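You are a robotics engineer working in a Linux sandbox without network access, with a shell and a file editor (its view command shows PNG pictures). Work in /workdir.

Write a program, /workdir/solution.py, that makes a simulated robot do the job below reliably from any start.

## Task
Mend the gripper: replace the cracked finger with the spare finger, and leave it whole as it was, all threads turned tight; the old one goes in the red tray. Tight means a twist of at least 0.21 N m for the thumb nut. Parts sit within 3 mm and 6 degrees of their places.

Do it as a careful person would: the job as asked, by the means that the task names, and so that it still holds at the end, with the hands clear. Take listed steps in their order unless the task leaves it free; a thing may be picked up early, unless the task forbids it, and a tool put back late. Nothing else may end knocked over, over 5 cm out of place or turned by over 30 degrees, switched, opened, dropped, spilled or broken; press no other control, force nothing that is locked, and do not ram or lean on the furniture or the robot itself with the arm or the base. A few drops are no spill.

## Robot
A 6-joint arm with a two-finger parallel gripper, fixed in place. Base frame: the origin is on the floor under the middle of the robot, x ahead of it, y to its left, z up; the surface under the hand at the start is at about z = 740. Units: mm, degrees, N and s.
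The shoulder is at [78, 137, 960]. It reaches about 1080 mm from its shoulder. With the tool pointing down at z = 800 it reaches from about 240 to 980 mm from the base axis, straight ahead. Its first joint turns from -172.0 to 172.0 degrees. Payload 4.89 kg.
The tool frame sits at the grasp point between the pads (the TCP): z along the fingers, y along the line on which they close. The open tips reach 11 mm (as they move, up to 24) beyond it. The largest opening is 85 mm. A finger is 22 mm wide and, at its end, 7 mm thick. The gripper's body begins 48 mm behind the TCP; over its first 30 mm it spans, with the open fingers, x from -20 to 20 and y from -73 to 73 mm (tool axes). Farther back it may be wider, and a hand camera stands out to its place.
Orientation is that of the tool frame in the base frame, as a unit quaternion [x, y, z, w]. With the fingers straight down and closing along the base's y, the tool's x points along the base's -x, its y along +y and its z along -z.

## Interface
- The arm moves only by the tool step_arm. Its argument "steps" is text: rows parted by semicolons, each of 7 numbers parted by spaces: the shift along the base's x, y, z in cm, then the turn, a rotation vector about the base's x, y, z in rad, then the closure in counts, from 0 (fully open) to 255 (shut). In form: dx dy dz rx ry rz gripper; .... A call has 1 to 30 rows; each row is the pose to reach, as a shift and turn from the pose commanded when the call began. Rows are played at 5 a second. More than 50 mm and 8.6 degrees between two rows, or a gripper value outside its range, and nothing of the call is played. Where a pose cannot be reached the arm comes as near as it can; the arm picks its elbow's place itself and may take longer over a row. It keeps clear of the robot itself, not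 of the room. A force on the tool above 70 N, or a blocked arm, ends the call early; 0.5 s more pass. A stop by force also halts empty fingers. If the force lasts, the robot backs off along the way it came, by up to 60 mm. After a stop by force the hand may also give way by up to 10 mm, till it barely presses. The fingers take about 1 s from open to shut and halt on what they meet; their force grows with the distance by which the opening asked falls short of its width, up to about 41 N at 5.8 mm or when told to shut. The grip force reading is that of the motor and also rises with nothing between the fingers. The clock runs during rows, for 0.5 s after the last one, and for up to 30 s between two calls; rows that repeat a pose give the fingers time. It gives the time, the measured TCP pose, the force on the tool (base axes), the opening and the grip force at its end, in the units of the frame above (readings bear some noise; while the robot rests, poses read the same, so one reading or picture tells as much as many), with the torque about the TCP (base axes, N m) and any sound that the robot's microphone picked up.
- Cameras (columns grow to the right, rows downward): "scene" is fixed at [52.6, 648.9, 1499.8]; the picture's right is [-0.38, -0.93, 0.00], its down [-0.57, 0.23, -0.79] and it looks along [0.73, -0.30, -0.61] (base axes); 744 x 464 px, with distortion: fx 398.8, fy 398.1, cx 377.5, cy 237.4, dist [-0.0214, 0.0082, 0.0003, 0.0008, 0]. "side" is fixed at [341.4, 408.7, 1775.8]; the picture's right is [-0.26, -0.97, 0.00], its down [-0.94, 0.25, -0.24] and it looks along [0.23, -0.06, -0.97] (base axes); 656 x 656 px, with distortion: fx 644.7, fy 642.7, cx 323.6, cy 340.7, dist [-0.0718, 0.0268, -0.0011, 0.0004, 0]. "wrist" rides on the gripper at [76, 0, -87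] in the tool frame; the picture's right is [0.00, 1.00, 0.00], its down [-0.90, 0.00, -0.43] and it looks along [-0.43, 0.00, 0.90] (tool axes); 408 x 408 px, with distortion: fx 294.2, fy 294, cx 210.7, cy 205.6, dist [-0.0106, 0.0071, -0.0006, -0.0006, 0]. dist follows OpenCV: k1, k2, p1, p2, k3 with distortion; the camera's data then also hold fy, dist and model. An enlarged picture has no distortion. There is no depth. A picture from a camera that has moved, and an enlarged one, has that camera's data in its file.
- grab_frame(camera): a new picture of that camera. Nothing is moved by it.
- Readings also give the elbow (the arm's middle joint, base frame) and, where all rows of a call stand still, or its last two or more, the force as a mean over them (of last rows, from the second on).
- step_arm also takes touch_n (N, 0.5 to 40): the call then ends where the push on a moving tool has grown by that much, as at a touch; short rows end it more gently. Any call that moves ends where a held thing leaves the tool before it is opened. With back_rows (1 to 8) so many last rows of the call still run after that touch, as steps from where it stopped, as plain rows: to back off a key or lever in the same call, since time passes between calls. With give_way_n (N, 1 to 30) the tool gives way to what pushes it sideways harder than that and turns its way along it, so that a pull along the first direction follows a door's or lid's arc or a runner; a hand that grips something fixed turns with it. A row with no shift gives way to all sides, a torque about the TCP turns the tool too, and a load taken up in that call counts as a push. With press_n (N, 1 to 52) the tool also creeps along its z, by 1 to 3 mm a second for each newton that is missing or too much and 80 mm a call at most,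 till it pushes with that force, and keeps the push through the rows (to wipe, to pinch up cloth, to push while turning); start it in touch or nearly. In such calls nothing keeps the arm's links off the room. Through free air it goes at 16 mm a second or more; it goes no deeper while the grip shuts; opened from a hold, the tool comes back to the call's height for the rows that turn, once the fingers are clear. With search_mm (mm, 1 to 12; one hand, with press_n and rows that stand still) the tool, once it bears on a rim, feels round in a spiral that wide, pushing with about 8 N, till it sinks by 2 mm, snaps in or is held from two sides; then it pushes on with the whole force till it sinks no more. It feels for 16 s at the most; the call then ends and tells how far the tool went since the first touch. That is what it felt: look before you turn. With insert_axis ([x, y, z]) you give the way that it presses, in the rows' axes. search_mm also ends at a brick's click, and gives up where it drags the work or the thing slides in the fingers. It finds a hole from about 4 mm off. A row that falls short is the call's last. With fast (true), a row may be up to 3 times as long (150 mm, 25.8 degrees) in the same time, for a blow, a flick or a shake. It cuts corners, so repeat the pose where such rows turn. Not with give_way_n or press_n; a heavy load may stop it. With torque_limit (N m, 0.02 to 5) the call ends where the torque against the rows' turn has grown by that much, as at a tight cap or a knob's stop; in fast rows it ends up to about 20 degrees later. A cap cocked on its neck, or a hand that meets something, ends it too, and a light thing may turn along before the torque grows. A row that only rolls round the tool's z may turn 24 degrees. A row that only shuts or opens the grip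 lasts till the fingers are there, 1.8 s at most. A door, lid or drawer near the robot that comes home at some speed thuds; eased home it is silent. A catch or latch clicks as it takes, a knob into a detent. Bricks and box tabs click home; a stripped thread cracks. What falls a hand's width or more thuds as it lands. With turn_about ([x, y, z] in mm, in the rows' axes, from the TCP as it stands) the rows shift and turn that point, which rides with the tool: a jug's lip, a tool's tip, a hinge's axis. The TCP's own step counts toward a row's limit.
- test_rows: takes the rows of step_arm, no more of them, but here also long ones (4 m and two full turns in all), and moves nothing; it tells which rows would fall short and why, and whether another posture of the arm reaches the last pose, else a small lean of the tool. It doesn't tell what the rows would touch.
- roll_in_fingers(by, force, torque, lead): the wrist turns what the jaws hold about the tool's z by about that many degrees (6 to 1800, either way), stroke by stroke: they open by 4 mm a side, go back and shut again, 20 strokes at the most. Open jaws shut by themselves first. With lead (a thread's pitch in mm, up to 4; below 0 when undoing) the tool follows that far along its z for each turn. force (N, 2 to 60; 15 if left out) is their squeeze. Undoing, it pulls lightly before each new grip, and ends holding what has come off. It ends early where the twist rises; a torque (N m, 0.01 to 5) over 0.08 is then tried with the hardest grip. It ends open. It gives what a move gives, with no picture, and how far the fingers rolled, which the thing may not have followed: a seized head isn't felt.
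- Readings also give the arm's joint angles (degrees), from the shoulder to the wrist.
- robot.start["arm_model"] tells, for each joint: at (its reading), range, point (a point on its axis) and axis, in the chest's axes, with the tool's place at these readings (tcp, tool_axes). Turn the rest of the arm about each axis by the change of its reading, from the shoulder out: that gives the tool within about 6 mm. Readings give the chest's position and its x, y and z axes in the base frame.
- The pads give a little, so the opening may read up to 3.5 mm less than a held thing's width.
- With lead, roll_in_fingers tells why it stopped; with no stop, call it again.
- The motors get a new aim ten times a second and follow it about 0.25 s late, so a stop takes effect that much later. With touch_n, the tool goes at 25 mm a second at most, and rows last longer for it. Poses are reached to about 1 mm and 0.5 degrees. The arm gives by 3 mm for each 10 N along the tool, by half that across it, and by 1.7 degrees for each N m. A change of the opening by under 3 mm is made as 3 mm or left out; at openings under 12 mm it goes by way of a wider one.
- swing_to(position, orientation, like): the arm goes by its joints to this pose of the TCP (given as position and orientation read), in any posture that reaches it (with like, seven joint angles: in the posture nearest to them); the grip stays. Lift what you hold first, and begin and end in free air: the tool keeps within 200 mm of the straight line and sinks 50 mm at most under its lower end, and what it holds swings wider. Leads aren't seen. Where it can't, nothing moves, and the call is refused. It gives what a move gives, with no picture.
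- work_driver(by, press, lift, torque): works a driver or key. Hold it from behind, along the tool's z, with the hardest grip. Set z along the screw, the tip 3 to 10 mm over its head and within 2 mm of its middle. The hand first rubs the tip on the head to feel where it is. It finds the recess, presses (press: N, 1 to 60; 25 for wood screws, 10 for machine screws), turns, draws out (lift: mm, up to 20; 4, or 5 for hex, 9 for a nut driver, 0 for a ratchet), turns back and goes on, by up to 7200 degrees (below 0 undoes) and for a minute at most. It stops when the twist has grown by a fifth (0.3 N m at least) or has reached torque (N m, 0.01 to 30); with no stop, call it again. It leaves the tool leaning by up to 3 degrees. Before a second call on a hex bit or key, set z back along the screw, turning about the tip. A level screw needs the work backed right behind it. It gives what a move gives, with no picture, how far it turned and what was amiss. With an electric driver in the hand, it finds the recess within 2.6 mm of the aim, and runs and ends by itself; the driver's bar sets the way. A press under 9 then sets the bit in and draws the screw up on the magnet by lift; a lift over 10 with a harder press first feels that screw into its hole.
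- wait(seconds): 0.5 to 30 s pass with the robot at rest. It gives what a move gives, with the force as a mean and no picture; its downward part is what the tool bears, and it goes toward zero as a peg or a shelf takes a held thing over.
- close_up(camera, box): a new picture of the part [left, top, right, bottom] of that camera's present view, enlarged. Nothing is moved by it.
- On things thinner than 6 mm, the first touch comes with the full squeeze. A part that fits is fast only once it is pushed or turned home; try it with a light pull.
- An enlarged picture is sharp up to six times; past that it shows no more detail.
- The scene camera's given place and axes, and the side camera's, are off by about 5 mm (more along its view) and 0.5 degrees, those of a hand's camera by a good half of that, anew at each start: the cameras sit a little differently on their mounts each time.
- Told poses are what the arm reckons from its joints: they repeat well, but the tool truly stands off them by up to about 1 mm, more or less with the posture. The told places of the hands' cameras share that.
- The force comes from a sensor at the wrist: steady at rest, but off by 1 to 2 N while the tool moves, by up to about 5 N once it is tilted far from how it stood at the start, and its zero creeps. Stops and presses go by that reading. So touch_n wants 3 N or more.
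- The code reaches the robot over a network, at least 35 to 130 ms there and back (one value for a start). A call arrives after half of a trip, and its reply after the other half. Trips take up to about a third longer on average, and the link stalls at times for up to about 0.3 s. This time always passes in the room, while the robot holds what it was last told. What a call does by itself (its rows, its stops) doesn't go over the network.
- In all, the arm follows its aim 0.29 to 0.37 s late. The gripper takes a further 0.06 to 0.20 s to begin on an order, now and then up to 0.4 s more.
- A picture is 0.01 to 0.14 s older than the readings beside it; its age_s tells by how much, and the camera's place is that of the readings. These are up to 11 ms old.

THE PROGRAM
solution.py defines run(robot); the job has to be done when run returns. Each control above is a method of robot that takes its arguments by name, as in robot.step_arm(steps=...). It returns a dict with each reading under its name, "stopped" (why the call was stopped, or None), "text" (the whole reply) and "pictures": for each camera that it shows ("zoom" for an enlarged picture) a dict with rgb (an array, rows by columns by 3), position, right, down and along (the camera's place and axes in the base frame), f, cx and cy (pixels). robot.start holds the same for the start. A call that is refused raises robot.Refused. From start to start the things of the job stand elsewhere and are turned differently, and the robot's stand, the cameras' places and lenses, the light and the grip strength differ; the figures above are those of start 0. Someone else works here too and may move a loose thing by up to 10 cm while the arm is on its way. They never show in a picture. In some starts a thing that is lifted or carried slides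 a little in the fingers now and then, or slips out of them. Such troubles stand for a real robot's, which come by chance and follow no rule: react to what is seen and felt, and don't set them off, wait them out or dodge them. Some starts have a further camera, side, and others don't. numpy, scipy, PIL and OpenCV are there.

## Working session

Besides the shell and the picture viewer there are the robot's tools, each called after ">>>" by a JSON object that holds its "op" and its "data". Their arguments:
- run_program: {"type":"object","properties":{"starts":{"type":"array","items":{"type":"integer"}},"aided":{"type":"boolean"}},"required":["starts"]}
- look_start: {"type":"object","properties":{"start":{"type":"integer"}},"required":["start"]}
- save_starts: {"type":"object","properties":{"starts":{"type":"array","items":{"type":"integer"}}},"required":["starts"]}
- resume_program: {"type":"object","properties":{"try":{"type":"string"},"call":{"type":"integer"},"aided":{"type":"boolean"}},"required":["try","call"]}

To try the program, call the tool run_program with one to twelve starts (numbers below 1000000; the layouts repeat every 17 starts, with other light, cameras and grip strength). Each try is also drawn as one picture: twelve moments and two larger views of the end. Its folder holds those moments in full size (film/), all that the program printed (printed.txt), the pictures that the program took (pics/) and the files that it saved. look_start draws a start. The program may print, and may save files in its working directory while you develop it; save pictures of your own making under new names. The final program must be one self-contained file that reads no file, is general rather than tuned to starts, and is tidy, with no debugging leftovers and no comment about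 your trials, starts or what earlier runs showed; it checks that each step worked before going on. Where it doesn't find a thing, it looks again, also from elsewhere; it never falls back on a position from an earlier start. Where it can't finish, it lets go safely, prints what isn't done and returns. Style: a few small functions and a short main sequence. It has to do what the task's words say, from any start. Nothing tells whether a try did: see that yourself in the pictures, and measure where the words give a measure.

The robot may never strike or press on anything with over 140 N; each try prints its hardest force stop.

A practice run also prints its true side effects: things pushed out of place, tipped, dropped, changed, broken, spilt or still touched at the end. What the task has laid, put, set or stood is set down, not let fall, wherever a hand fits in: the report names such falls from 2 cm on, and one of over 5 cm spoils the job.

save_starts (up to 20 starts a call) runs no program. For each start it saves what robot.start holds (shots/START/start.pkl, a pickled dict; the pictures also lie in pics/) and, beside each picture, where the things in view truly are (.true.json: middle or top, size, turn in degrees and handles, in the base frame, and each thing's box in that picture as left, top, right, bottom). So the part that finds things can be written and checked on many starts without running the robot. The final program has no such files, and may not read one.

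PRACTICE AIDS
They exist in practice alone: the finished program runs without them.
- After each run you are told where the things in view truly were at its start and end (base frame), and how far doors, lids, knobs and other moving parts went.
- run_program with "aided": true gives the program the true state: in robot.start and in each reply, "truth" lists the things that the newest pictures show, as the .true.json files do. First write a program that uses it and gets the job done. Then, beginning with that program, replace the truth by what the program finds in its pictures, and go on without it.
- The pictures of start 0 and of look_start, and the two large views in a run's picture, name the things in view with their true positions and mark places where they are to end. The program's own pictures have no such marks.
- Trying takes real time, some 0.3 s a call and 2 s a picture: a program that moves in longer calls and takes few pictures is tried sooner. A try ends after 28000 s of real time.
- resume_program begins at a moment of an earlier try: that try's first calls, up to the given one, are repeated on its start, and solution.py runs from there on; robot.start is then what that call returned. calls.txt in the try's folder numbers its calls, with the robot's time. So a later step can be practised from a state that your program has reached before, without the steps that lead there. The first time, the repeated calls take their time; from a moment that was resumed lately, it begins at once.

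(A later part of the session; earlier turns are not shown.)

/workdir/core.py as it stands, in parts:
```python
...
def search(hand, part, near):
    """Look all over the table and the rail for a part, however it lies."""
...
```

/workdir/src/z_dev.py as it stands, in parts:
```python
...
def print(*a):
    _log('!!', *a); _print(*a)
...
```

>>> {"op": "run_program", "data": {"starts": [118,119,126,127,128,129,130,131,132,133,134,135]}}

```text
start 118: the program ran to its end; ended at 1019 s after 373 calls; force stops 0; side effects: none; picture: runs/036_start118/film.png
truly, at the start (base frame, mm): blue finger middle [640.0, 430.0, 820.0], turned -90.0 degrees; blue finger middle [640.0, 365.0, 820.0], turned -90.0 degrees; blue finger middle [640.0, 300.0, 820.0], turned -90.0 degrees; spare finger middle [542.0, 35.0, 772.0], turned -116.0 degrees; blue finger middle [640.0, 170.0, 820.0], turned -90.0 degrees; keeper plate middle [640.0, 300.0, 809.0], turned -90.0 degrees; thumb nut middle [640.0, 478.0, 815.0], turned -90.0 degrees; thumb nut middle [640.0, 122.0, 815.0], turned -90.0 degrees; cracked finger middle [640.0, 235.0, 820.0], turned -90.0 degrees; red tray top [714.0, 520.0, 744.0], turned -96.0 degrees; green tray middle [542.0, 35.0, 750.0], turned -116.0 degrees
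truly, at the end (base frame, mm): blue finger middle [640.0, 430.0, 820.0], turned -90.0 degrees; blue finger middle [640.0, 365.0, 820.0], turned -90.0 degrees; blue finger middle [640.0, 300.0, 820.0], turned -90.0 degrees; spare finger middle [640.0, 235.0, 820.0], turned -90.0 degrees; blue finger middle [640.0, 170.0, 820.0], turned -90.0 degrees; keeper plate middle [641.0, 301.0, 809.0], turned -90.0 degrees; thumb nut middle [640.0, 478.0, 815.0], turned -90.0 degrees; thumb nut middle [640.0, 122.0, 815.0], turned -91.0 degrees; cracked finger middle [699.0, 529.0, 772.0], turned -96.0 degrees; red tray top [714.0, 520.0, 744.0], turned -96.0 degrees; green tray middle [542.0, 35.0, 750.0], turned -116.0 degrees; leaflet middle [915.0, 269.0, 873.0], turned -85.0 degrees
The gripper is mended.
calls 373 sim 1018.7 real 1317

start 119: the program ran to its end; ended at 1021 s after 374 calls; force stops 0; side effects: none; picture: runs/036_start119/film.png
truly, at the start (base frame, mm): blue finger middle [640.0, 480.0, 820.0], turned -90.0 degrees; blue finger middle [640.0, 415.0, 820.0], turned -90.0 degrees; blue finger middle [640.0, 350.0, 820.0], turned -90.0 degrees; spare finger middle [589.0, 42.0, 772.0], turned -125.0 degrees; blue finger middle [640.0, 220.0, 820.0], turned -90.0 degrees; keeper plate middle [640.0, 350.0, 809.0], turned -90.0 degrees; thumb nut middle [640.0, 528.0, 815.0], turned -90.0 degrees; thumb nut middle [640.0, 172.0, 815.0], turned -90.0 degrees; cracked finger middle [640.0, 285.0, 820.0], turned -90.0 degrees; red tray top [636.0, 627.0, 744.0], turned -152.0 degrees; green tray middle [589.0, 42.0, 750.0], turned -125.0 degrees; leaflet middle [831.0, 328.0, 873.0], turned -90.0 degrees
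truly, at the end (base frame, mm): blue finger middle [640.0, 480.0, 820.0], turned -90.0 degrees; blue finger middle [640.0, 415.0, 820.0], turned -90.0 degrees; blue finger middle [640.0, 350.0, 820.0], turned -90.0 degrees; spare finger middle [640.0, 285.0, 820.0], turned -90.0 degrees; blue finger middle [640.0, 220.0, 820.0], turned -90.0 degrees; keeper plate middle [640.0, 350.0, 809.0], turned -90.0 degrees; thumb nut middle [640.0, 528.0, 815.0], turned -91.0 degrees; thumb nut middle [640.0, 172.0, 815.0], turned -91.0 degrees; cracked finger middle [637.0, 627.0, 772.0], turned -92.0 degrees; red tray top [636.0, 627.0, 744.0], turned -152.0 degrees; green tray middle [589.0, 42.0, 750.0], turned -125.0 degrees; leaflet middle [831.0, 328.0, 873.0], turned -90.0 degrees
The gripper is mended.
calls 374 sim 1020.7 real 1303

start 126: the program ran to its end; ended at 1182 s after 438 calls; force stops 0; side effects: scrap tray was pushed out of place; picture: runs/036_start126/film.png
truly, at the start (base frame, mm): blue finger middle [690.0, 580.0, 820.0], turned -90.0 degrees; blue finger middle [690.0, 515.0, 820.0], turned -90.0 degrees; blue finger middle [690.0, 450.0, 820.0], turned -90.0 degrees; spare finger middle [737.0, 142.0, 772.0], turned -119.0 degrees; blue finger middle [690.0, 320.0, 820.0], turned -90.0 degrees; keeper plate middle [690.0, 450.0, 809.0], turned -90.0 degrees; thumb nut middle [690.0, 628.0, 815.0], turned -90.0 degrees; thumb nut middle [690.0, 272.0, 815.0], turned -90.0 degrees; cracked finger middle [690.0, 385.0, 820.0], turned -90.0 degrees; red tray top [587.0, 605.0, 744.0], turned -38.0 degrees; red tray middle [587.0, 605.0, 750.0], turned -38.0 degrees
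truly, at the end (base frame, mm): blue finger middle [690.0, 580.0, 820.0], turned -90.0 degrees; blue finger middle [690.0, 515.0, 820.0], turned -90.0 degrees; blue finger middle [690.0, 450.0, 820.0], turned -90.0 degrees; spare finger middle [690.0, 385.0, 820.0], turned -90.0 degrees; blue finger middle [690.0, 320.0, 820.0], turned -90.0 degrees; keeper plate middle [690.0, 451.0, 809.0], turned -90.0 degrees; thumb nut middle [690.0, 628.0, 815.0], turned -90.0 degrees; thumb nut middle [690.0, 272.0, 815.0], turned -87.0 degrees; cracked finger middle [597.0, 681.0, 772.0], turned -104.0 degrees; red tray top [597.0, 682.0, 744.0], turned -14.0 degrees; green tray middle [737.0, 142.0, 750.0], turned -119.0 degrees; leaflet middle [948.0, 490.0, 873.0], turned -90.0 degrees
Setback: the cracked finger is not in the red tray.
The gripper is mended.
calls 438 sim 1181.5 real 1424

start 127: the program ran to its end; ended at 1018 s after 375 calls; force stops 0; side effects: none; picture: runs/036_start127/film.png
truly, at the start (base frame, mm): blue finger middle [792.0, -466.0, 820.0], turned -135.0 degrees; blue finger middle [746.0, -512.0, 820.0], turned -135.0 degrees; blue finger middle [700.0, -558.0, 820.0], turned -135.0 degrees; spare finger middle [529.0, -766.0, 772.0], turned -109.0 degrees; blue finger middle [608.0, -650.0, 820.0], turned -135.0 degrees; keeper plate middle [700.0, -558.0, 809.0], turned -135.0 degrees; thumb nut middle [826.0, -432.0, 815.0], turned -135.0 degrees; thumb nut middle [574.0, -684.0, 815.0], turned -135.0 degrees; cracked finger middle [654.0, -604.0, 820.0], turned -135.0 degrees; red tray top [847.0, -406.0, 744.0], turned 63.0 degrees
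truly, at the end (base frame, mm): blue finger middle [792.0, -466.0, 820.0], turned -135.0 degrees; blue finger middle [746.0, -512.0, 820.0], turned -135.0 degrees; blue finger middle [700.0, -558.0, 820.0], turned -135.0 degrees; spare finger middle [655.0, -605.0, 820.0], turned -135.0 degrees; blue finger middle [608.0, -650.0, 820.0], turned -135.0 degrees; keeper plate middle [700.0, -558.0, 809.0], turned -135.0 degrees; thumb nut middle [826.0, -432.0, 815.0], turned -139.0 degrees; thumb nut middle [574.0, -684.0, 815.0], turned -136.0 degrees; cracked finger middle [858.0, -384.0, 772.0], turned -118.0 degrees; green tray middle [529.0, -766.0, 750.0], turned -109.0 degrees; leaflet middle [871.0, -719.0, 873.0], turned -141.0 degrees
The gripper is mended.
calls 375 sim 1017.8 real 1313

start 128: the program ran to its end; ended at 1049 s after 382 calls; force stops 0; side effects: none; picture: runs/036_start128/film.png
truly, at the start (base frame, mm): blue finger middle [740.0, 480.0, 820.0], turned -90.0 degrees; blue finger middle [740.0, 415.0, 820.0], turned -90.0 degrees; blue finger middle [740.0, 350.0, 820.0], turned -90.0 degrees; spare finger middle [632.0, 45.0, 772.0], turned -84.0 degrees; blue finger middle [740.0, 220.0, 820.0], turned -90.0 degrees; keeper plate middle [740.0, 350.0, 809.0], turned -90.0 degrees; thumb nut middle [740.0, 528.0, 815.0], turned -90.0 degrees; thumb nut middle [740.0, 172.0, 815.0], turned -90.0 degrees; cracked finger middle [740.0, 285.0, 820.0], turned -90.0 degrees; red tray top [752.0, 564.0, 744.0], turned 124.0 degrees; green tray middle [632.0, 45.0, 750.0], turned -84.0 degrees
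truly, at the end (base frame, mm): blue finger middle [740.0, 480.0, 820.0], turned -90.0 degrees; blue finger middle [740.0, 415.0, 820.0], turned -90.0 degrees; blue finger middle [740.0, 350.0, 820.0], turned -90.0 degrees; spare finger middle [740.0, 285.0, 820.0], turned -90.0 degrees; blue finger middle [740.0, 220.0, 820.0], turned -90.0 degrees; keeper plate middle [740.0, 350.0, 809.0], turned -90.0 degrees; thumb nut middle [740.0, 528.0, 815.0], turned -87.0 degrees; thumb nut middle [740.0, 172.0, 815.0], turned -90.0 degrees; cracked finger middle [750.0, 581.0, 772.0], turned 93.0 degrees; red tray top [752.0, 564.0, 744.0], turned 124.0 degrees; green tray middle [632.0, 45.0, 750.0], turned -84.0 degrees; leaflet middle [1020.0, 329.0, 873.0], turned -90.0 degrees
The gripper is mended.
calls 382 sim 1049.0 real 1324

start 129: the program ran to its end; ended at 1015 s after 375 calls; force stops 0; side effects: none; picture: runs/036_start129/film.png
truly, at the start (base frame, mm): blue finger middle [690.0, 430.0, 820.0], turned -90.0 degrees; blue finger middle [690.0, 365.0, 820.0], turned -90.0 degrees; blue finger middle [690.0, 300.0, 820.0], turned -90.0 degrees; spare finger middle [665.0, 7.0, 772.0], turned -126.0 degrees; blue finger middle [690.0, 170.0, 820.0], turned -90.0 degrees; keeper plate middle [690.0, 300.0, 809.0], turned -90.0 degrees; thumb nut middle [690.0, 478.0, 815.0], turned -90.0 degrees; thumb nut middle [690.0, 122.0, 815.0], turned -90.0 degrees; cracked finger middle [690.0, 235.0, 820.0], turned -90.0 degrees; red tray top [678.0, 525.0, 744.0], turned 37.0 degrees; green tray middle [665.0, 7.0, 750.0], turned -126.0 degrees
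truly, at the end (base frame, mm): blue finger middle [690.0, 430.0, 820.0], turned -90.0 degrees; blue finger middle [690.0, 365.0, 820.0], turned -90.0 degrees; blue finger middle [690.0, 300.0, 820.0], turned -90.0 degrees; spare finger middle [690.0, 235.0, 820.0], turned -90.0 degrees; blue finger middle [690.0, 170.0, 820.0], turned -90.0 degrees; keeper plate middle [690.0, 301.0, 809.0], turned -90.0 degrees; thumb nut middle [690.0, 478.0, 815.0], turned -94.0 degrees; thumb nut middle [690.0, 122.0, 815.0], turned -94.0 degrees; cracked finger middle [673.0, 533.0, 772.0], turned 96.0 degrees; red tray top [678.0, 525.0, 744.0], turned 37.0 degrees; green tray middle [665.0, 7.0, 750.0], turned -126.0 degrees; leaflet middle [898.0, 239.0, 873.0], turned -84.0 degrees
The gripper is mended.
calls 375 sim 1014.8 real 1315

start 130: the program ran to its end; ended at 1090 s after 401 calls; force stops 0; side effects: none; picture: runs/036_start130/film.png
truly, at the start (base frame, mm): blue finger middle [640.0, 380.0, 820.0], turned -90.0 degrees; blue finger middle [640.0, 315.0, 820.0], turned -90.0 degrees; blue finger middle [640.0, 250.0, 820.0], turned -90.0 degrees; spare finger middle [770.0, -58.0, 772.0], turned -61.0 degrees; blue finger middle [640.0, 120.0, 820.0], turned -90.0 degrees; keeper plate middle [640.0, 250.0, 809.0], turned -90.0 degrees; thumb nut middle [640.0, 428.0, 815.0], turned -90.0 degrees; thumb nut middle [640.0, 72.0, 815.0], turned -90.0 degrees; cracked finger middle [640.0, 185.0, 820.0], turned -90.0 degrees; red tray top [602.0, 467.0, 744.0], turned 67.0 degrees; red tray middle [602.0, 467.0, 750.0], turned 67.0 degrees; leaflet middle [858.0, 322.0, 873.0], turned -91.0 degrees
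truly, at the end (base frame, mm): blue finger middle [640.0, 380.0, 820.0], turned -90.0 degrees; blue finger middle [640.0, 315.0, 820.0], turned -90.0 degrees; blue finger middle [640.0, 250.0, 820.0], turned -90.0 degrees; spare finger middle [640.0, 185.0, 820.0], turned -90.0 degrees; blue finger middle [640.0, 120.0, 820.0], turned -90.0 degrees; keeper plate middle [640.0, 251.0, 809.0], turned -90.0 degrees; thumb nut middle [640.0, 428.0, 815.0], turned -125.0 degrees; thumb nut middle [640.0, 72.0, 815.0], turned -91.0 degrees; cracked finger middle [588.0, 472.0, 772.0], turned -23.0 degrees; red tray top [602.0, 467.0, 744.0], turned 67.0 degrees; green tray middle [770.0, -58.0, 750.0], turned -61.0 degrees; leaflet middle [858.0, 322.0, 873.0], turned -91.0 degrees
Setback: the left thumb nut did not get to its place.
The gripper is mended.
calls 401 sim 1089.7 real 1363

start 131: the program ran to its end; ended at 1055 s after 391 calls; force stops 0; side effects: none; picture: runs/036_start131/film.png
truly, at the start (base frame, mm): blue finger middle [740.0, 480.0, 820.0], turned -90.0 degrees; blue finger middle [740.0, 415.0, 820.0], turned -90.0 degrees; blue finger middle [740.0, 350.0, 820.0], turned -90.0 degrees; spare finger middle [675.0, 125.0, 772.0], turned -52.0 degrees; blue finger middle [740.0, 220.0, 820.0], turned -90.0 degrees; keeper plate middle [740.0, 350.0, 809.0], turned -90.0 degrees; thumb nut middle [740.0, 528.0, 815.0], turned -90.0 degrees; thumb nut middle [740.0, 172.0, 815.0], turned -90.0 degrees; cracked finger middle [740.0, 285.0, 820.0], turned -90.0 degrees; red tray top [663.0, 571.0, 744.0], turned 88.0 degrees; green tray middle [675.0, 125.0, 750.0], turned -52.0 degrees
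truly, at the end (base frame, mm): blue finger middle [740.0, 480.0, 820.0], turned -90.0 degrees; blue finger middle [740.0, 415.0, 820.0], turned -90.0 degrees; blue finger middle [740.0, 350.0, 820.0], turned -90.0 degrees; spare finger middle [740.0, 285.0, 820.0], turned -90.0 degrees; blue finger middle [740.0, 220.0, 820.0], turned -90.0 degrees; keeper plate middle [740.0, 350.0, 809.0], turned -90.0 degrees; thumb nut middle [740.0, 528.0, 815.0], turned -91.0 degrees; thumb nut middle [740.0, 172.0, 815.0], turned -103.0 degrees; cracked finger middle [664.0, 572.0, 772.0], turned -92.0 degrees; red tray top [663.0, 571.0, 744.0], turned 88.0 degrees; green tray middle [675.0, 125.0, 750.0], turned -52.0 degrees; leaflet middle [998.0, 336.0, 873.0], turned -89.0 degrees
The gripper is mended.
calls 391 sim 1054.5 real 1320

start 132: the program ran to its end; ended at 1074 s after 401 calls; force stops 0; side effects: none; picture: runs/036_start132/film.png
truly, at the start (base frame, mm): blue finger middle [380.0, -640.0, 820.0], turned 180.0 degrees; blue finger middle [315.0, -640.0, 820.0], turned 180.0 degrees; blue finger middle [250.0, -640.0, 820.0], turned 180.0 degrees; spare finger middle [47.0, -515.0, 772.0], turned -149.0 degrees; blue finger middle [120.0, -640.0, 820.0], turned 180.0 degrees; keeper plate middle [250.0, -640.0, 809.0], turned 180.0 degrees; thumb nut middle [428.0, -640.0, 815.0], turned 180.0 degrees; thumb nut middle [72.0, -640.0, 815.0], turned 180.0 degrees; cracked finger middle [185.0, -640.0, 820.0], turned 180.0 degrees; red tray top [464.0, -625.0, 744.0], turned 144.0 degrees; box of shims middle [-50.0, -1029.0, 768.0], turned -179.0 degrees; box of dowels middle [-118.0, -1025.0, 760.0], turned 179.0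 degrees; box of fittings middle [-186.0, -1029.0, 764.0], turned 177.0 degrees; box of filters middle [-254.0, -1025.0, 768.0], turned -178.0 degrees; leaflet middle [225.0, -916.0, 873.0], turned -170.0 degrees; green tray middle [47.0, -515.0, 750.0], turned -149.0 degrees
truly, at the end (base frame, mm): blue finger middle [380.0, -640.0, 820.0], turned 180.0 degrees; blue finger middle [315.0, -640.0, 820.0], turned 180.0 degrees; blue finger middle [250.0, -640.0, 820.0], turned 180.0 degrees; spare finger middle [185.0, -640.0, 820.0], turned 180.0 degrees; blue finger middle [120.0, -640.0, 820.0], turned 180.0 degrees; keeper plate middle [251.0, -640.0, 809.0], turned 180.0 degrees; thumb nut middle [428.0, -640.0, 815.0], turned -173.0 degrees; thumb nut middle [72.0, -640.0, 815.0], turned -177.0 degrees; cracked finger middle [488.0, -633.0, 772.0], turned -7.0 degrees; red tray top [464.0, -625.0, 744.0], turned 144.0 degrees; green tray middle [47.0, -515.0, 750.0], turned -149.0 degrees; leaflet middle [225.0, -916.0, 873.0], turned -170.0 degrees
Setback: the left thumb nut could not be gripped.
The gripper is mended.
calls 401 sim 1074.0 real 1355

start 133: the program ran to its end; ended at 1048 s after 374 calls; force stops 0; side effects: none; picture: runs/036_start133/film.png
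truly, at the start (base frame, mm): blue finger middle [640.0, 380.0, 820.0], turned -90.0 degrees; blue finger middle [640.0, 315.0, 820.0], turned -90.0 degrees; blue finger middle [640.0, 250.0, 820.0], turned -90.0 degrees; spare finger middle [696.0, -46.0, 772.0], turned -83.0 degrees; blue finger middle [640.0, 120.0, 820.0], turned -90.0 degrees; keeper plate middle [640.0, 250.0, 809.0], turned -90.0 degrees; thumb nut middle [640.0, 428.0, 815.0], turned -90.0 degrees; thumb nut middle [640.0, 72.0, 815.0], turned -90.0 degrees; cracked finger middle [640.0, 185.0, 820.0], turned -90.0 degrees; red tray top [682.0, 509.0, 744.0], turned -20.0 degrees; green tray middle [696.0, -46.0, 750.0], turned -83.0 degrees
truly, at the end (base frame, mm): blue finger middle [640.0, 380.0, 820.0], turned -90.0 degrees; blue finger middle [640.0, 315.0, 820.0], turned -90.0 degrees; blue finger middle [640.0, 250.0, 820.0], turned -90.0 degrees; spare finger middle [640.0, 185.0, 820.0], turned -90.0 degrees; blue finger middle [640.0, 120.0, 820.0], turned -90.0 degrees; keeper plate middle [640.0, 250.0, 809.0], turned -90.0 degrees; thumb nut middle [640.0, 428.0, 815.0], turned -86.0 degrees; thumb nut middle [640.0, 72.0, 815.0], turned -91.0 degrees; cracked finger middle [681.0, 509.0, 772.0], turned -80.0 degrees; red tray top [682.0, 509.0, 744.0], turned -20.0 degrees; green tray middle [696.0, -46.0, 750.0], turned -83.0 degrees; leaflet middle [928.0, 227.0, 873.0], turned -101.0 degrees
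The gripper is mended.
calls 374 sim 1048.3 real 1374

start 134: the program ran to its end; ended at 1054 s after 373 calls; force stops 0; side effects: none; picture: runs/036_start134/film.png
truly, at the start (base frame, mm): blue finger middle [640.0, 430.0, 820.0], turned -90.0 degrees; blue finger middle [640.0, 365.0, 820.0], turned -90.0 degrees; blue finger middle [640.0, 300.0, 820.0], turned -90.0 degrees; spare finger middle [525.0, 65.0, 772.0], turned -88.0 degrees; blue finger middle [640.0, 170.0, 820.0], turned -90.0 degrees; keeper plate middle [640.0, 300.0, 809.0], turned -90.0 degrees; thumb nut middle [640.0, 478.0, 815.0], turned -90.0 degrees; thumb nut middle [640.0, 122.0, 815.0], turned -90.0 degrees; cracked finger middle [640.0, 235.0, 820.0], turned -90.0 degrees; red tray top [674.0, 495.0, 744.0], turned 31.0 degrees; green tray middle [525.0, 65.0, 750.0], turned -88.0 degrees
truly, at the end (base frame, mm): blue finger middle [640.0, 430.0, 820.0], turned -90.0 degrees; blue finger middle [640.0, 365.0, 820.0], turned -90.0 degrees; blue finger middle [640.0, 300.0, 820.0], turned -90.0 degrees; spare finger middle [640.0, 235.0, 820.0], turned -90.0 degrees; blue finger middle [640.0, 170.0, 820.0], turned -90.0 degrees; keeper plate middle [640.0, 300.0, 809.0], turned -90.0 degrees; thumb nut middle [640.0, 478.0, 815.0], turned -91.0 degrees; thumb nut middle [640.0, 122.0, 815.0], turned -90.0 degrees; cracked finger middle [693.0, 495.0, 772.0], turned -179.0 degrees; red tray top [674.0, 495.0, 744.0], turned 31.0 degrees; green tray middle [525.0, 65.0, 750.0], turned -88.0 degrees; leaflet middle [931.0, 297.0, 873.0], turned -87.0 degrees; red tray middle [674.0, 495.0, 750.0], turned 31.0 degrees
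The gripper is mended.
calls 373 sim 1054.3 real 1298

start 135: the program ran to its end; ended at 1638 s after 618 calls; force stops 0; side effects: none; picture: runs/036_start135/film.png
truly, at the start (base frame, mm): blue finger middle [640.0, 430.0, 820.0], turned -90.0 degrees; blue finger middle [640.0, 365.0, 820.0], turned -90.0 degrees; blue finger middle [640.0, 300.0, 820.0], turned -90.0 degrees; spare finger middle [542.0, 35.0, 772.0], turned -116.0 degrees; blue finger middle [640.0, 170.0, 820.0], turned -90.0 degrees; keeper plate middle [640.0, 300.0, 809.0], turned -90.0 degrees; thumb nut middle [640.0, 478.0, 815.0], turned -90.0 degrees; thumb nut middle [640.0, 122.0, 815.0], turned -90.0 degrees; cracked finger middle [640.0, 235.0, 820.0], turned -90.0 degrees; red tray top [714.0, 520.0, 744.0], turned -96.0 degrees
truly, at the end (base frame, mm): blue finger middle [640.0, 430.0, 820.0], turned -90.0 degrees; blue finger middle [640.0, 365.0, 820.0], turned -90.0 degrees; blue finger middle [640.0, 300.0, 820.0], turned -90.0 degrees; spare finger middle [640.0, 235.0, 820.0], turned -90.0 degrees; blue finger middle [640.0, 170.0, 820.0], turned -90.0 degrees; keeper plate middle [640.0, 301.0, 809.0], turned -90.0 degrees; thumb nut middle [640.0, 478.0, 815.0], turned -91.0 degrees; thumb nut middle [640.0, 122.0, 815.0], turned 137.0 degrees; cracked finger middle [699.0, 529.0, 772.0], turned -95.0 degrees; red tray top [714.0, 520.0, 744.0], turned -96.0 degrees; green tray middle [542.0, 35.0, 750.0], turned -116.0 degrees; leaflet middle [915.0, 269.0, 873.0], turned -85.0 degrees
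Setback: the keeper plate did not get to its place.
Setback: the keeper plate did not get to its place.
Setback: the right thumb nut did not get to its place.
The gripper is mended.
calls 618 sim 1638.2 real 1942
```

```bash
cd /workdir && awk '/>> discard/,/>> put_on/' runs/036_start126/log.txt | cut -c1-200 | grep -v "survey\|look_round" | head -90; grep -n "trays" runs/036_start126/log.txt; ls runs/036_start126
```

```text
>> discard ['cracked finger'] real 569
>> is_in_tray ['cracked finger'] real 569
>> find_tray [] real 569
<< find_tray [-154.57 -102.74 0.00 | yaw 52.59 zx 0.00 zy 0.00]
<< is_in_tray False
>> tray_place ['[-154.57 -102.74 0.00 | yaw 52.59 zx 0.00 zy 0.00]'] real 586
<< tray_place [-154.57 -102.74 4.00 | yaw 172.59 zx 0.00 zy 0.00]
>> grasp ['cracked finger', '[65.00 0.00 52.00 | yaw 180.00 zx 0.00 zy 0.00]', '[65.00 0.00 90.00 | yaw -0.00 zx 0.00 zy 0.00]', ''] real 589
126 t438 fetch/grasp/move r1  [-95.47 -104.41 270.20 | yaw 179.56 zx -0.24 zy -0.24] F[-0.1, 0.3, 0.0] M[-0.06, -0.01, -0.01] w26.4 g0  
127 t441 grasp/travel/move r14  [65.65 -0.39 150.00 | yaw 179.56 zx -0.24 zy -0.24] F[0.0, 0.2, 0.0] M[-0.05, 0.0, 0.01] w26.4 g0  
128 t442 grasp/align/move r2  [65.35 0.51 150.10 | yaw -179.96 zx 0.24 zy 0.08] F[0.1, 0.4, -0.1] M[-0.09, 0.0, 0.0] w26.4 g0  
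129 t444 grasp/align/move r2  [65.05 -0.59 150.00 | yaw -179.96 zx 0.24 zy 0.08] F[0.1, 0.4, -0.1] M[-0.06, -0.01, 0.01] w26.4 g0  
130 t447 fetch/grasp/move r11 {'touch_n': 8} [64.85 -0.09 89.90 | yaw -179.96 zx 0.24 zy 0.08] F[0.5, 0.5, 0.3] M[-0.08, 0.05, 0.0] w26.4 g0  
131 t448 fetch/grasp/move r2  [64.75 -0.09 90.00 | yaw -179.96 zx -0.16 zy -0.16] F[0.2, 0.6, 0.4] M[-0.11, 0.02, 0.0] w14.0 g35  
<< grasp [0.00 0.00 38.00 | yaw -0.00 zx -0.00 zy 0.00]
132 t458 insert/carry/move r25  [-154.78 -103.15 65.90 | yaw 172.75 zx -0.08 zy 0.09] F[0.5, -0.2, -0.3] M[-0.02, 0.07, 0.0] w14.0 g35  
>> slide_of [] real 616
133 close_up slide_of/close_look/look
    fit cracked finger [-154.35 -103.12 12.60 | yaw 172.66 zx -0.06 zy 0.15] tilt 0 agree [0.48] (0.9s) 
<< slide_of [ 0.  -0.  15.3]
>> lower ['[-154.57 -102.74 4.00 | yaw 172.59 zx 0.00 zy 0.00]', ''] real 619
134 t460 lower/align/move r2  [-154.68 -103.05 65.90 | yaw 172.75 zx -0.08 zy 0.09] F[0.4, -0.1, -0.2] M[0.0, 0.03, 0.0] w14.0 g36  
135 t461 lower/align/move r2  [-154.68 -102.95 66.50 | yaw 172.34 zx 0.06 zy -0.25] F[0.4, 0.3, -0.3] M[-0.06, 0.05, 0.0] w14.0 g36  
136 t463 insert/lower/move r7 {'touch_n': 5} [-154.88 -102.75 62.10 | yaw 172.34 zx 0.15 zy -0.17] F[1.0, 0.7, 1.0] M[-0.05, 0.07, 0.02] w14.0 g36 STOP stopped in row 5: the force on the tool changed 
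<< lower 4.804525249170936
137 t464 insert/carry/move r3  [-153.68 -102.35 81.20 | yaw 172.82 zx -0.15 zy 0.17] F[0.3, 0.4, -0.4] M[-0.06, 0.02, 0.01] w14.0 g35  
>> slide_of [] real 626
138 close_up slide_of/close_look/look
    fit cracked finger [-152.08 -102.97 21.35 | yaw 172.88 zx -0.14 zy 0.33] tilt 0 agree [0.81] (1.1s) 
<< slide_of [0.   0.   6.56]
>> lower ['[-155.76 -102.59 4.00 | yaw 172.59 zx 0.00 zy 0.00]', ''] real 629
139 t466 lower/align/move r2  [-155.98 -102.75 81.30 | yaw 172.18 zx 0.14 zy -0.33] F[0.2, 0.0, -0.5] M[-0.02, 0.01, 0.02] w14.0 g36  
140 t467 lower/align/move r2  [-155.98 -102.75 81.20 | yaw 172.82 zx -0.15 zy 0.17] F[0.3, 0.2, -0.1] M[-0.07, 0.05, 0.0] w14.0 g36  
141 t470 insert/lower/move r11 {'touch_n': 5} [-156.38 -102.85 62.60 | yaw 172.82 zx -0.07 zy 0.25] F[0.6, 0.5, 0.7] M[-0.02, 0.02, 0.0] w14.0 g35 STOP stopped in row 11: the force on the tool changed
<< lower -1.2534838176612553
142 t473 discard/release/move r6  [-156.38 -102.75 107.30 | yaw 172.82 zx -0.15 zy 0.17] F[0.2, 0.5, -0.3] M[-0.09, 0.03, -0.01] w30.0 g0  
>> is_in_tray ['cracked finger'] real 638
>> find_tray [] real 638
<< find_tray [-232.75 -93.30 0.00 | yaw 76.50 zx 0.00 zy 0.00]
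151 t491 is_in_tray/locate/move r1  [-93.88 -102.51 269.40 | yaw 179.88 zx 0.24 zy -0.08] F[0.1, 0.5, -0.2] M[-0.09, 0.01, -0.02] w26.4 g0  
152 t494 locate/travel/move r9  [-154.28 -102.25 111.30 | yaw 172.75 zx -0.08 zy 0.09] F[0.3, 0.2, 0.5] M[-0.03, 0.02, 0.0] w26.4 g0  
153 close_up locate/close_look/look
    fit cracked finger None tilt -1 agree [0.44] (0.9s) 
>> search ['cracked finger', ''] real 657
    fit cracked finger [-154.88 -103.13 0.42 | yaw 173.11 zx 0.04 zy 0.02] tilt 0 agree [0.9  0.77 0.79] (10.6s) 
<< search [-154.88 -103.13 0.42 | yaw 173.11 zx 0.04 zy 0.02]
    trays ['[-232.12 -93.47 0.00 | yaw 75.96 zx 0.00 zy 0.00]', '[307.51 47.27 0.00 | yaw 151.39 zx 0.00 zy 0.00]']
<< is_in_tray False
!! Setback: the cracked finger is not in the red tray.
>> find_parking [] real 716
<< find_parking None
    ['[0.00 -260.00 0.00 | yaw 180.00 zx 0.00 zy 0.00]', '[0.00 -150.00 0.00 | yaw 180.00 zx 0.00 zy 0.00]', '[-142.00 -166.00 0.00 | yaw 180.00 zx 0.00 zy 0.00]', '[110.00 -108.00 0.00 | yaw 180.00 z
>> discard ['cracked finger'] real 745
>> is_in_tray ['cracked finger'] real 745
>> find_tray [] real 745
<< find_tray [-231.41 -92.65 0.00 | yaw 75.96 zx 0.00 zy 0.00]
185 t585 is_in_tray/locate/move r1  [-172.58 -93.36 269.10 | yaw 179.88 zx -0.08 zy 0.08] F[0.4, 0.5, -0.4] M[-0.08, 0.06, 0.0] w26.8 g0  
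186 t588 locate/travel/move r9  [-154.18 -102.05 107.70 | yaw 173.15 zx 0.09 zy 0.08] F[0.5, 0.0, 0.1] M[-0.01, 0.07, 0.02] w26.8 g0  
187 close_up locate/close_look/look
    fit cracked finger [-155.06 -103.17 -0.07 | yaw 173.04 zx 0.04 zy 0.02] tilt 0 agree [0.78] (0.4s) 
<< is_in_tray False
>> tray_place ['[-231.41 -92.65 0.00 | yaw 75.96 zx 0.00 zy 0.00]'] real 768
<< tray_place [-231.41 -92.65 4.00 | yaw 165.96 zx 0.00 zy 0.00]
188 t592 fetch/locate/move r1  [-154.18 -102.15 107.80 | yaw 173.15 zx 0.09 zy 0.08] F[0.3, 0.0, -0.1] M[-0.02, 0.04, 0.01] w26.8 g0  
189 t594 locate/travel/move r7  [-155.08 -102.45 107.70 | yaw 173.15 zx 0.09 zy 0.08] F[0.6, 0.0, 0.4] M[-0.02, 0.07, 0.01] w26.8 g0  
190 close_up locate/close_look/look
    fit cracked finger [-155.19 -103.14 -0.08 | yaw 173.16 zx 0.04 zy 0.02] tilt 0 agree [0.85] (0.9s) 
>> grasp ['cracked finger', '[-155.19 -103.14 -0.08 | yaw 173.16 zx 0.04 zy 0.02]', '[-155.16 -103.13 37.92 | yaw -6.84 zx -0.04 zy -0.02]', ''] real 777
191 t595 fetch/grasp/move r1  [-155.08 -102.45 107.70 | yaw 173.15 zx 0.09 zy 0.08] F[0.4, 0.0, 0.3] M[-0.02, 0.05, 0.01] w26.8 g0  
192 t597 grasp/travel/move r6  [-155.18 -102.55 149.10 | yaw 173.15 zx 0.09 zy 0.08] F[0.5, 0.1, -0.5] M[-0.03, 0.07, -0.01] w26.8 g0  
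193 t598 grasp/align/move r2  [-154.38 -103.55 150.10 | yaw 173.15 zx 0.09 zy 0.08] F[0.3, 0.2, -0.1] M[-0.04, 0.04, -0.01] w26.8 g0  
194 t600 grasp/align/move r2  [-155.18 -102.65 150.20 | yaw 173.15 zx 0.09 zy 0.08] F[0.5, 0.1, -0.2] M[-0.02, 0.06, 0.0] w26.8 g0  
195 t605 fetch/grasp/move r20 {'touch_n': 8} [-155.48 -102.25 38.70 | yaw 173.15 zx 0.09 zy 0.08] F[0.3, -0.1, -0.4] M[0.0, 0.03, 0.0] w26.8 g0  
196 t606 fetch/grasp/move r2  [-155.28 -102.25 37.70 | yaw 173.15 zx 0.09 zy 0.08] F[0.2, 0.1, -0.1] M[-0.04, 0.02, 0.0] w14.0 g38  
<< grasp [0.00 -0.00 38.00 | yaw 0.00 zx -0.00 zy 0.00]
197 t611 insert/carry/move r10  [-231.68 -92.41 65.80 | yaw 165.91 zx -0.02 zy -0.16] F[0.3, -0.4, -0.4] M[0.04, 0.01, 0.0] w14.0 g38  
>> slide_of [] real 796
198 close_up slide_of/close_look/look
    fit cracked finger [-231.84 -92.17 27.32 | yaw 166.14 zx 0.07 zy -0.28] tilt 0 agree [0.81] (0.9s) 
<< slide_of [-0. -0.  0.]
>> lower ['[-231.41 -92.65 4.00 | yaw 165.96 zx 0.00 zy 0.00]', ''] real 798
199 t613 lower/align/move r2  [-231.58 -92.31 66.00 | yaw 165.91 zx -0.02 zy -0.16] F[0.3, -0.5, -0.7] M[0.05, 0.01, 0.01] w14.0 g38  
200 t614 lower/align/move r2  [-231.58 -92.31 66.00 | yaw 165.91 zx -0.02 zy -0.16] F[0.3, -0.5, -0.6] M[0.05, 0.01, 0.01] w14.0 g38  
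201 t617 insert/lower/move r13 {'touch_n': 5} [-231.18 -92.91 41.70 | yaw 165.91 zx 0.02 zy 0.16] F[0.2, 0.2, 0.6] M[-0.05, -0.02, 0.02] w14.0 g38 STOP stopped in row 13: the force on the tool changed
<< lower -0.29999999999984794
202 t619 discard/release/move r6  [-230.98 -93.01 86.90 | yaw 165.91 zx 0.02 zy 0.16] F[0.1, 0.0, -0.3] M[-0.02, 0.01, -0.02] w30.0 g0  
>> is_in_tray ['cracked finger'] real 808
>> find_tray [] real 808
<< find_tray [-232.35 -92.41 0.00 | yaw 75.96 zx 0.00 zy 0.00]
211 t642 is_in_tray/locate/move r1  [-171.48 -92.56 269.80 | yaw -179.88 zx 0.08 zy 0.08] F[0.0, 0.6, -0.1] M[-0.1, 0.0, -0.01] w26.4 g0  
54:    trays ['[-155.59 -104.16 0.00 | yaw 52.43 zx 0.00 zy 0.00]', '[307.51 47.27 0.00 | yaw 151.39 zx 0.00 zy 0.00]']
225:    trays ['[-232.12 -93.47 0.00 | yaw 75.96 zx 0.00 zy 0.00]', '[307.51 47.27 0.00 | yaw 151.39 zx 0.00 zy 0.00]']
calls.pkl
calls.txt
film
film.png
log.txt
pics
printed.txt
solution.py
views.pkl
x_004.png
x_006.png
x_008.png
x_010.png
x_013.png
x_015.png
x_018.png
x_020.png
x_023.png
x_025.png
x_027.png
x_031.png
x_033.png
x_035.png
x_038.png
x_040.png
x_042.png
x_121.png
x_123.png
x_125.png
x_133.png
x_138.png
x_146.png
x_148.png
x_150.png
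x_153.png
x_157.png
x_159.png
x_161.png
x_164.png
x_166.png
x_168.png
x_172.png
x_174.png
x_176.png
x_180.png
x_182.png
x_184.png
x_187.png
x_190.png
x_198.png
x_206.png
x_208.png
x_210.png
x_213.png
x_216.png
x_225.png
x_232.png
x_234.png
x_236.png
x_239.png
x_241.png
x_243.png
x_246.png
x_248.png
x_250.png
x_253.png
x_255.png
x_257.png
x_260.png
x_262.png
x_264.png
x_267.png
x_269.png
x_271.png
x_274.png
x_281.png
x_283.png
x_290.png
x_292.png
x_294.png
x_297.png
x_305.png
x_362.png
x_364.png
x_366.png
x_369.png
x_377.png
x_433.png
x_435.png
x_437.png
```

```bash
cd /workdir && python - <<'E'
import cv2,numpy as np
ims=[cv2.resize(cv2.imread('runs/036_start126/x_%03d.png'%n),(480,480)) for n in (123,125,133,138,146,148,150,153)]
for im,n in zip(ims,(123,125,133,138,146,148,150,153)): cv2.putText(im,str(n),(5,20),0,.7,(0,255,255),2)
cv2.imwrite('v/a.png',np.vstack([np.hstack(ims[:4]),np.hstack(ims[4:])]))
E
sed -n '/^143 /,/^150 /p' runs/036_start126/log.txt | cut -c1-180; grep -l "Setback: the cracked finger is not in the red" runs/*/printed.txt
```

```text
143 t474 find_tray/survey/move r1  [-156.38 -102.75 107.40 | yaw 172.82 zx -0.15 zy 0.17] F[0.2, 0.4, -0.6] M[-0.07, 0.03, -0.02] w84.4 g0  
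144 t479 look_round/travel/move r21  [-206.38 -101.89 252.90 | yaw 23.46 zx 0.03 zy -0.16] F[0.1, 0.0, -0.1] M[-0.02, 0.0, 0.0] w84.4 g0  
145 t481 look_round/travel/move r6  [-213.58 -102.79 269.80 | yaw 0.12 zx -0.08 zy -0.24] F[0.4, 0.0, -0.2] M[-0.02, 0.04, 0.0] w84.4 g0  
146 grab_frame survey/look_round/look
147 t485 look_round/travel/move r16  [-153.83 -162.15 269.30 | yaw 90.04 zx -0.11 zy -0.34] F[0.5, 0.1, 0.1] M[-0.02, 0.07, -0.01] w84.4 g0  
148 grab_frame survey/look_round/look
149 t489 look_round/travel/move r16  [-93.88 -102.51 269.40 | yaw 179.88 zx 0.24 zy -0.08] F[0.2, 0.3, -0.3] M[-0.06, 0.02, -0.01] w84.4 g0  
150 grab_frame survey/look_round/look
runs/015_start11/printed.txt
runs/015_start4/printed.txt
runs/030_start12/printed.txt
runs/030_start15/printed.txt
runs/030_start4/printed.txt
runs/036_start126/printed.txt
```

View /workdir/v/a.png

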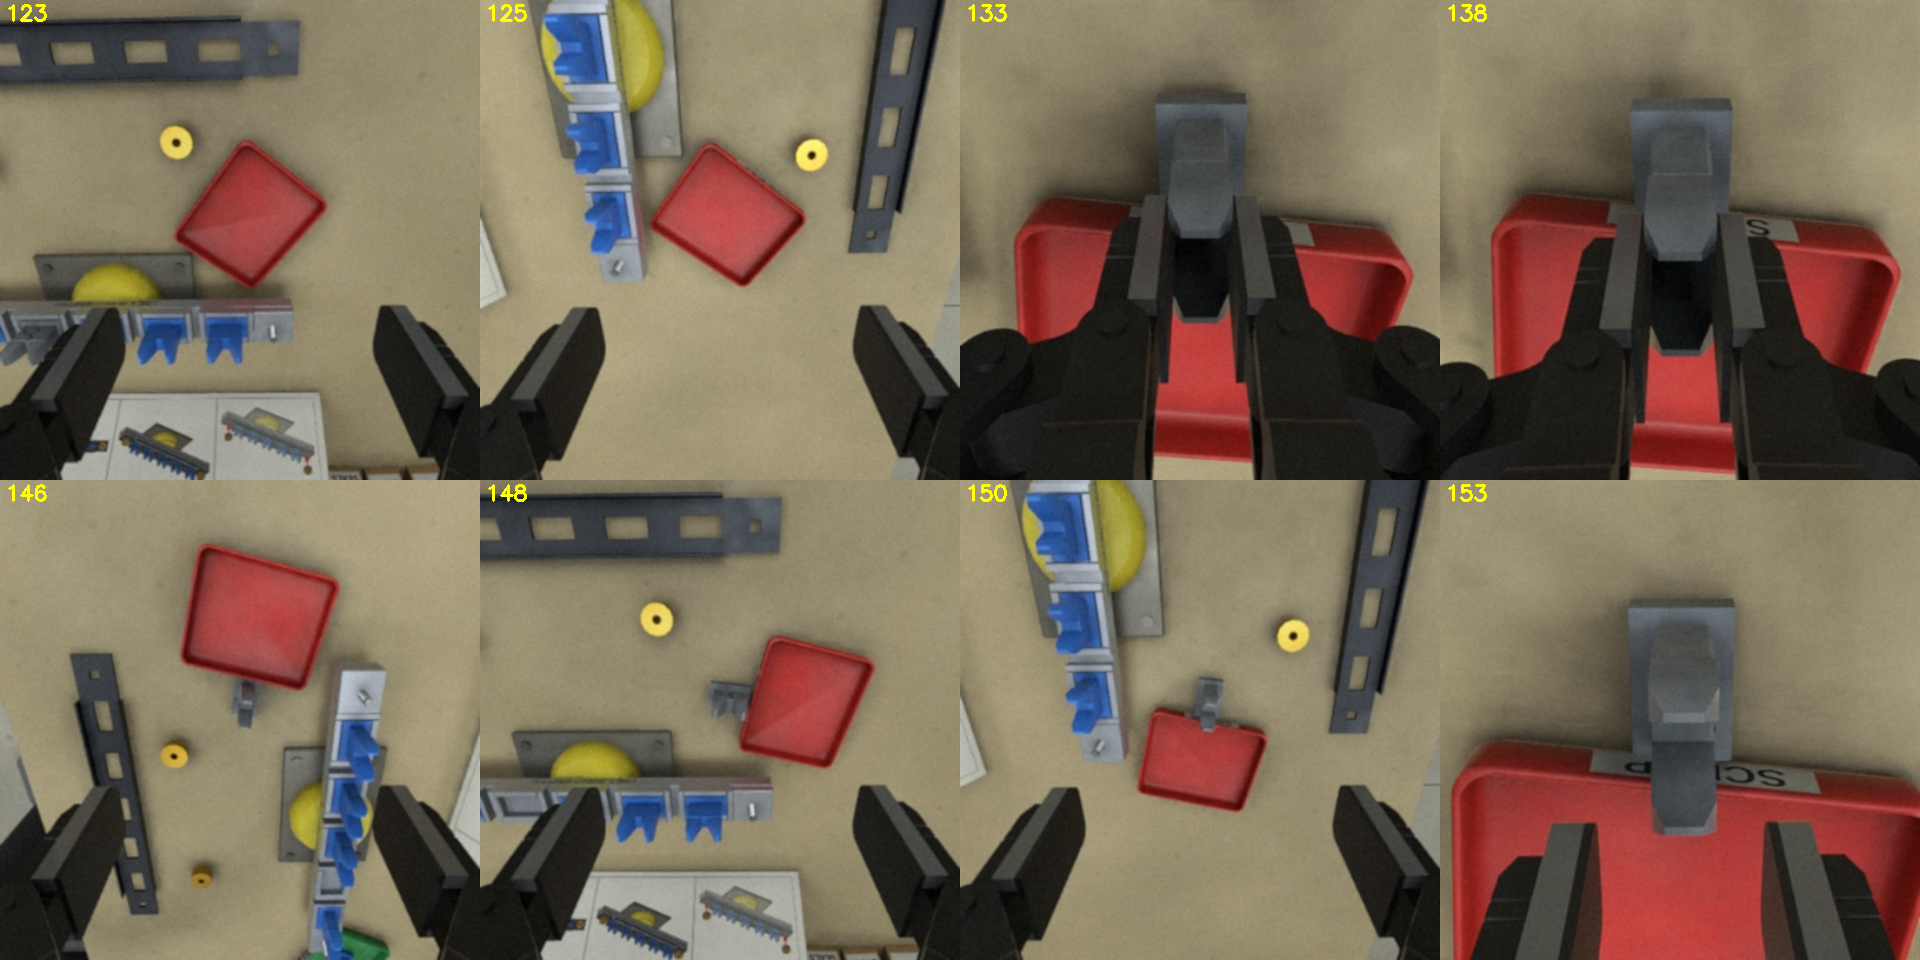

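```bash
cd /workdir && python - <<'E'
import glob,re,numpy as np
n=0
for f in sorted(glob.glob('runs/0*/log.txt')):
    L=open(f).read().split('\n'); 
    for i,l in enumerate(L):
        if l.startswith('<< slide_of'):
            v=np.array(re.findall(r'-?\d+\.\d*',l),float); n+=1
            if len(v)==3 and abs(v).max()>1.4:
                lo=[x for x in L[i:i+12] if x.startswith('<< lower')]
                print(f[5:-8],v,L[i-1].split('[')[0].strip(),re.search(r'agree \S+',L[i-1]).group(0) if 'agree' in L[i-1] else '',lo[0][:14] if lo else '')
        if 'has shifted' in l: print(f[5:-8],l)
print(n)
E
```

```text
030_start1 !! Setback: the spare finger has shifted in the fingers.
030_start14 !! Setback: the keeper plate has shifted in the fingers.
030_start14 !! Setback: the keeper plate has shifted in the fingers.
030_start14 !! Setback: the keeper plate has shifted in the fingers.
030_start4 !! Setback: the spare finger has shifted in the fingers.
030_start7 !! Setback: the keeper plate has shifted in the fingers.
030_start7 !! Setback: the finger no. 5 has shifted in the fingers.
030_start7 !! Setback: the keeper plate has shifted in the fingers.
031_start1 [16.26 -0.    0.  ] fit keeper plate agree [0.89] << lower 0.742
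031_start12 [ 9.51 -0.    0.  ] fit keeper plate agree [0.91] << lower -0.05
031_start12 [-0.   -0.    3.14] fit keeper plate agree [0.52] << lower 25.80
031_start12 [-0.  -0.   2.7] fit keeper plate agree [0.49] << lower 29.40
031_start12 [-0.  -0.  -2.2] fit keeper plate agree [0.51] << lower 30.90
031_start12 [-0.   -0.    1.76] fit keeper plate agree [0.53] << lower 24.24
031_start12 [-0.   -0.    1.63] fit keeper plate agree [0.89] << lower 35.14
031_start12 [-0.   0.   3.7] fit keeper plate agree [0.56] << lower 25.84
031_start12 !! Setback: the keeper plate has shifted in the fingers.
031_start12 [-6.1 -0.   0. ] fit keeper plate agree [0.55] << lower 45.74
031_start12 [ 5.59 -0.    0.  ] fit keeper plate agree [0.82] << lower 35.04
031_start12 [-0.    0.    2.37] fit keeper plate agree [0.56] << lower 33.06
031_start12 [-0.    0.    2.85] fit keeper plate agree [0.57] << lower 26.29
031_start12 !! Setback: the keeper plate has shifted in the fingers.
031_start12 [-0.    0.    2.95] fit keeper plate agree [0.63] << lower 25.39
031_start12 [-0.   -0.    2.68] fit keeper plate agree [0.48] << lower 29.51
031_start12 [-0.   -0.    5.17] fit keeper plate agree [0.47] << lower 23.37
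031_start12 !! Setback: the keeper plate has shifted in the fingers.
031_start13 [-10.9  -0.    0. ] fit keeper plate agree [0.91] << lower 0.942
031_start13 [-0.    0.    3.22] fit keeper plate agree [0.61] << lower 25.82
031_start13 [-0.   -0.    1.77] fit keeper plate agree [0.55] << lower 27.46
031_start13 [-0.   -0.    3.41] fit keeper plate agree [0.48] << lower 30.85
031_start13 [-0.   -0.   -1.61] fit keeper plate agree [0.51] << lower 30.77
031_start13 [-0.   -0.    2.77] fit keeper plate agree [0.57] << lower 26.37
031_start13 [-0.   -0.    1.74] fit keeper plate agree [0.51] << lower 31.63
031_start13 [-0.   -0.    3.69] fit keeper plate agree [0.47] << lower 26.65
031_start13 [-0.   -0.    4.11] fit keeper plate agree [0.53] << lower 26.73
031_start13 [-0.   -0.    4.59] fit keeper plate agree [0.55] << lower 24.85
031_start13 [-0.   -0.   -1.51] fit keeper plate agree [0.54] << lower 25.56
031_start13 [-0.   -0.    1.81] fit keeper plate agree [0.49] << lower 23.15
031_start14 [13.58 -0.    0.  ] fit spare finger agree [0.62] << lower 3.500
031_start14 [-0.  -0.   4.6] fit spare finger agree [0.69] << lower -1.39
031_start14 [ 9.04 -0.    0.  ] fit keeper plate agree [0.89] << lower 1.042
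031_start14 [-0.    0.    4.94] fit keeper plate agree [0.52] << lower 24.60
031_start14 !! Setback: the keeper plate has shifted in the fingers.
031_start14 [-0.   -0.    4.66] fit keeper plate agree [0.49] << lower 31.88
031_start14 [-0.   -0.    1.64] fit keeper plate agree [0.55] << lower 23.24
031_start14 !! Setback: the finger no. 5 has shifted in the fingers.
031_start14 [-0.   -0.    5.55] fit keeper plate agree [0.52] << lower 24.59
031_start14 [-0.   -0.   -4.24] fit keeper plate agree [0.48] << lower 29.64
031_start14 !! Setback: the keeper plate has shifted in the fingers.
031_start15 [-0.   -0.    2.57] fit keeper plate agree [0.56] << lower 33.87
031_start15 [-0.    0.    4.16] fit keeper plate agree [0.56] << lower 29.51
031_start15 [-0.   -0.   -3.49] fit keeper plate agree [0.52] << lower 33.20
031_start15 [-0.   0.   1.8] fit keeper plate agree [0.66] << lower 33.74
031_start15 !! Setback: the keeper plate has shifted in the fingers.
031_start15 [-0.   -0.    1.52] fit keeper plate agree [0.57] << lower 33.42
031_start15 [-0.   -0.    1.88] fit keeper plate agree [0.58] << lower 33.86
031_start15 [ 0.  -0.   2.1] fit keeper plate agree [0.52] << lower 32.53
031_start15 [-0.   -0.    1.66] fit keeper plate agree [0.57] << lower 26.17
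031_start15 [ 0.   -0.    2.43] fit keeper plate agree [0.48] << lower 28.54
031_start15 !! Setback: the keeper plate has shifted in the fingers.
031_start15 [-0.   -0.    1.71] fit keeper plate agree [0.55] << lower 33.93
031_start15 [ 0.  -0.   4.4] fit keeper plate agree [0.53] << lower 29.23
031_start15 [-0.   -0.   -2.41] fit keeper plate agree [0.47] << lower 31.64
031_start15 [-0.   -0.    1.73] fit keeper plate agree [0.52] << lower 33.80
031_start16 [11.44 -0.   -0.  ] fit spare finger agree [0.86] << lower -0.20
031_start16 [17.08 -0.    0.  ] fit keeper plate agree [0.86] << lower 1.042
031_start16 [-0.   -0.    4.52] fit keeper plate agree [0.52] << lower 26.42
031_start16 [-0.   -0.    3.75] fit keeper plate agree [0.6] << lower 25.09
031_start16 !! Setback: the keeper plate has shifted in the fingers.
031_start16 [-0.   -0.    3.55] fit keeper plate agree [0.61] << lower 25.59
031_start16 !! Setback: the keeper plate has shifted in the fingers.
031_start16 [-0.   -0.    5.66] fit keeper plate agree [0.79] << lower 35.48
031_start16 [-0.   -0.    3.91] fit keeper plate agree [0.6] << lower 25.78
031_start16 [-0.   -0.    4.28] fit keeper plate agree [0.54] << lower 26.15
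031_start4 [ 3.78 -0.    6.13] fit spare finger agree [0.54] << lower 4.270
031_start4 !! Setback: the spare finger has shifted in the fingers.
031_start4 [15.33 -0.   -0.  ] fit keeper plate agree [0.93] << lower -0.35
031_start4 [-14.96  -0.    -0.  ] fit left thumb nut agree [0.95] << lower -0.56
031_start7 [-0.   -0.    5.52] fit cracked finger agree [0.88] << lower 0.184
031_start7 !! Setback: the spare finger has shifted in the fingers.
031_start7 [-4.85 -0.    0.  ] fit keeper plate agree [0.54] 
032_start12 [ 0.   -0.    1.98] fit left thumb nut agree [0.88] << lower -0.87
032_start13 [13.16 -0.    0.  ] fit keeper plate agree [0.89] << lower 0.142
032_start13 [ 0.   -0.    1.52] fit left thumb nut agree [0.94] << lower -1.08
032_start13 [-0.   -0.    2.88] fit right thumb nut agree [0.95] << lower -1.38
032_start14 [-0.   -0.   -1.66] fit keeper plate agree [0.92] << lower -1.00
032_start14 [-0.    0.    3.97] fit spare finger agree [0.74] << lower -0.17
032_start14 [17.72 -0.   -0.  ] fit keeper plate agree [0.92] << lower -0.74
032_start14 [ 0.   -0.   -1.56] fit keeper plate agree [0.92] << lower -1.09
032_start15 [-0.   -0.    3.78] fit spare finger agree [0.81] << lower -0.28
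032_start15 [ 6.39 -0.   -0.  ] fit keeper plate agree [0.88] << lower -1.27
032_start16 [-0.   -0.    3.68] fit cracked finger agree [0.87] << lower 0.019
032_start2 [13.89 -0.    0.  ] fit keeper plate agree [0.94] << lower 1.442
032_start6 [ 6.21 -0.   -0.  ] fit keeper plate agree [0.9] << lower -0.56
032_start9 [13.15 -0.    0.  ] fit keeper plate agree [0.95] << lower 0.542
033_start0 [ 0.   -3.76  0.  ] fit keeper plate agree [0.87] 
033_start0 [ 0.   -0.    3.67] fit cracked finger agree [0.86] << lower 0.026
033_start15 [ 0.   -3.73  1.77] fit keeper plate agree [0.84] << lower 1.370
033_start15 [ 0.   -0.    1.53] fit keeper plate agree [0.84] << lower -0.68
033_start8 [ 0.   -3.67  0.  ] fit keeper plate agree [0.82] << lower 0.672
035_start122 [-0.  -0.   5.1] fit keeper plate agree [0.92] << lower 0.240
035_start123 [-0.   -0.    4.01] fit spare finger agree [0.74] << lower -3.00
035_start123 [-0.   -0.    1.88] fit left thumb nut agree [0.89] << lower -1.64
035_start124 [-0.   -0.    2.93] fit cracked finger agree [0.76] << lower -0.33
035_start125 [-0.   -0.    1.57] fit spare finger agree [0.75] << lower -1.66
036_start126 [ 0.  -0.  15.3] fit cracked finger agree [0.48] << lower 4.804
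036_start126 [0.   0.   6.56] fit cracked finger agree [0.81] << lower -1.25
036_start128 [-0.    0.    2.75] fit spare finger agree [0.74] << lower 3.748
036_start128 [-0.   -0.    7.01] fit keeper plate agree [0.9] << lower 0.134
036_start128 [-0.    0.    1.72] fit right thumb nut agree [0.91] << lower -1.38
036_start131 [-0.   -0.    1.63] fit right thumb nut agree [0.89] << lower -0.75
036_start135 [-0.    0.   -1.52] fit keeper plate agree [0.92] << lower -1.45
463
```

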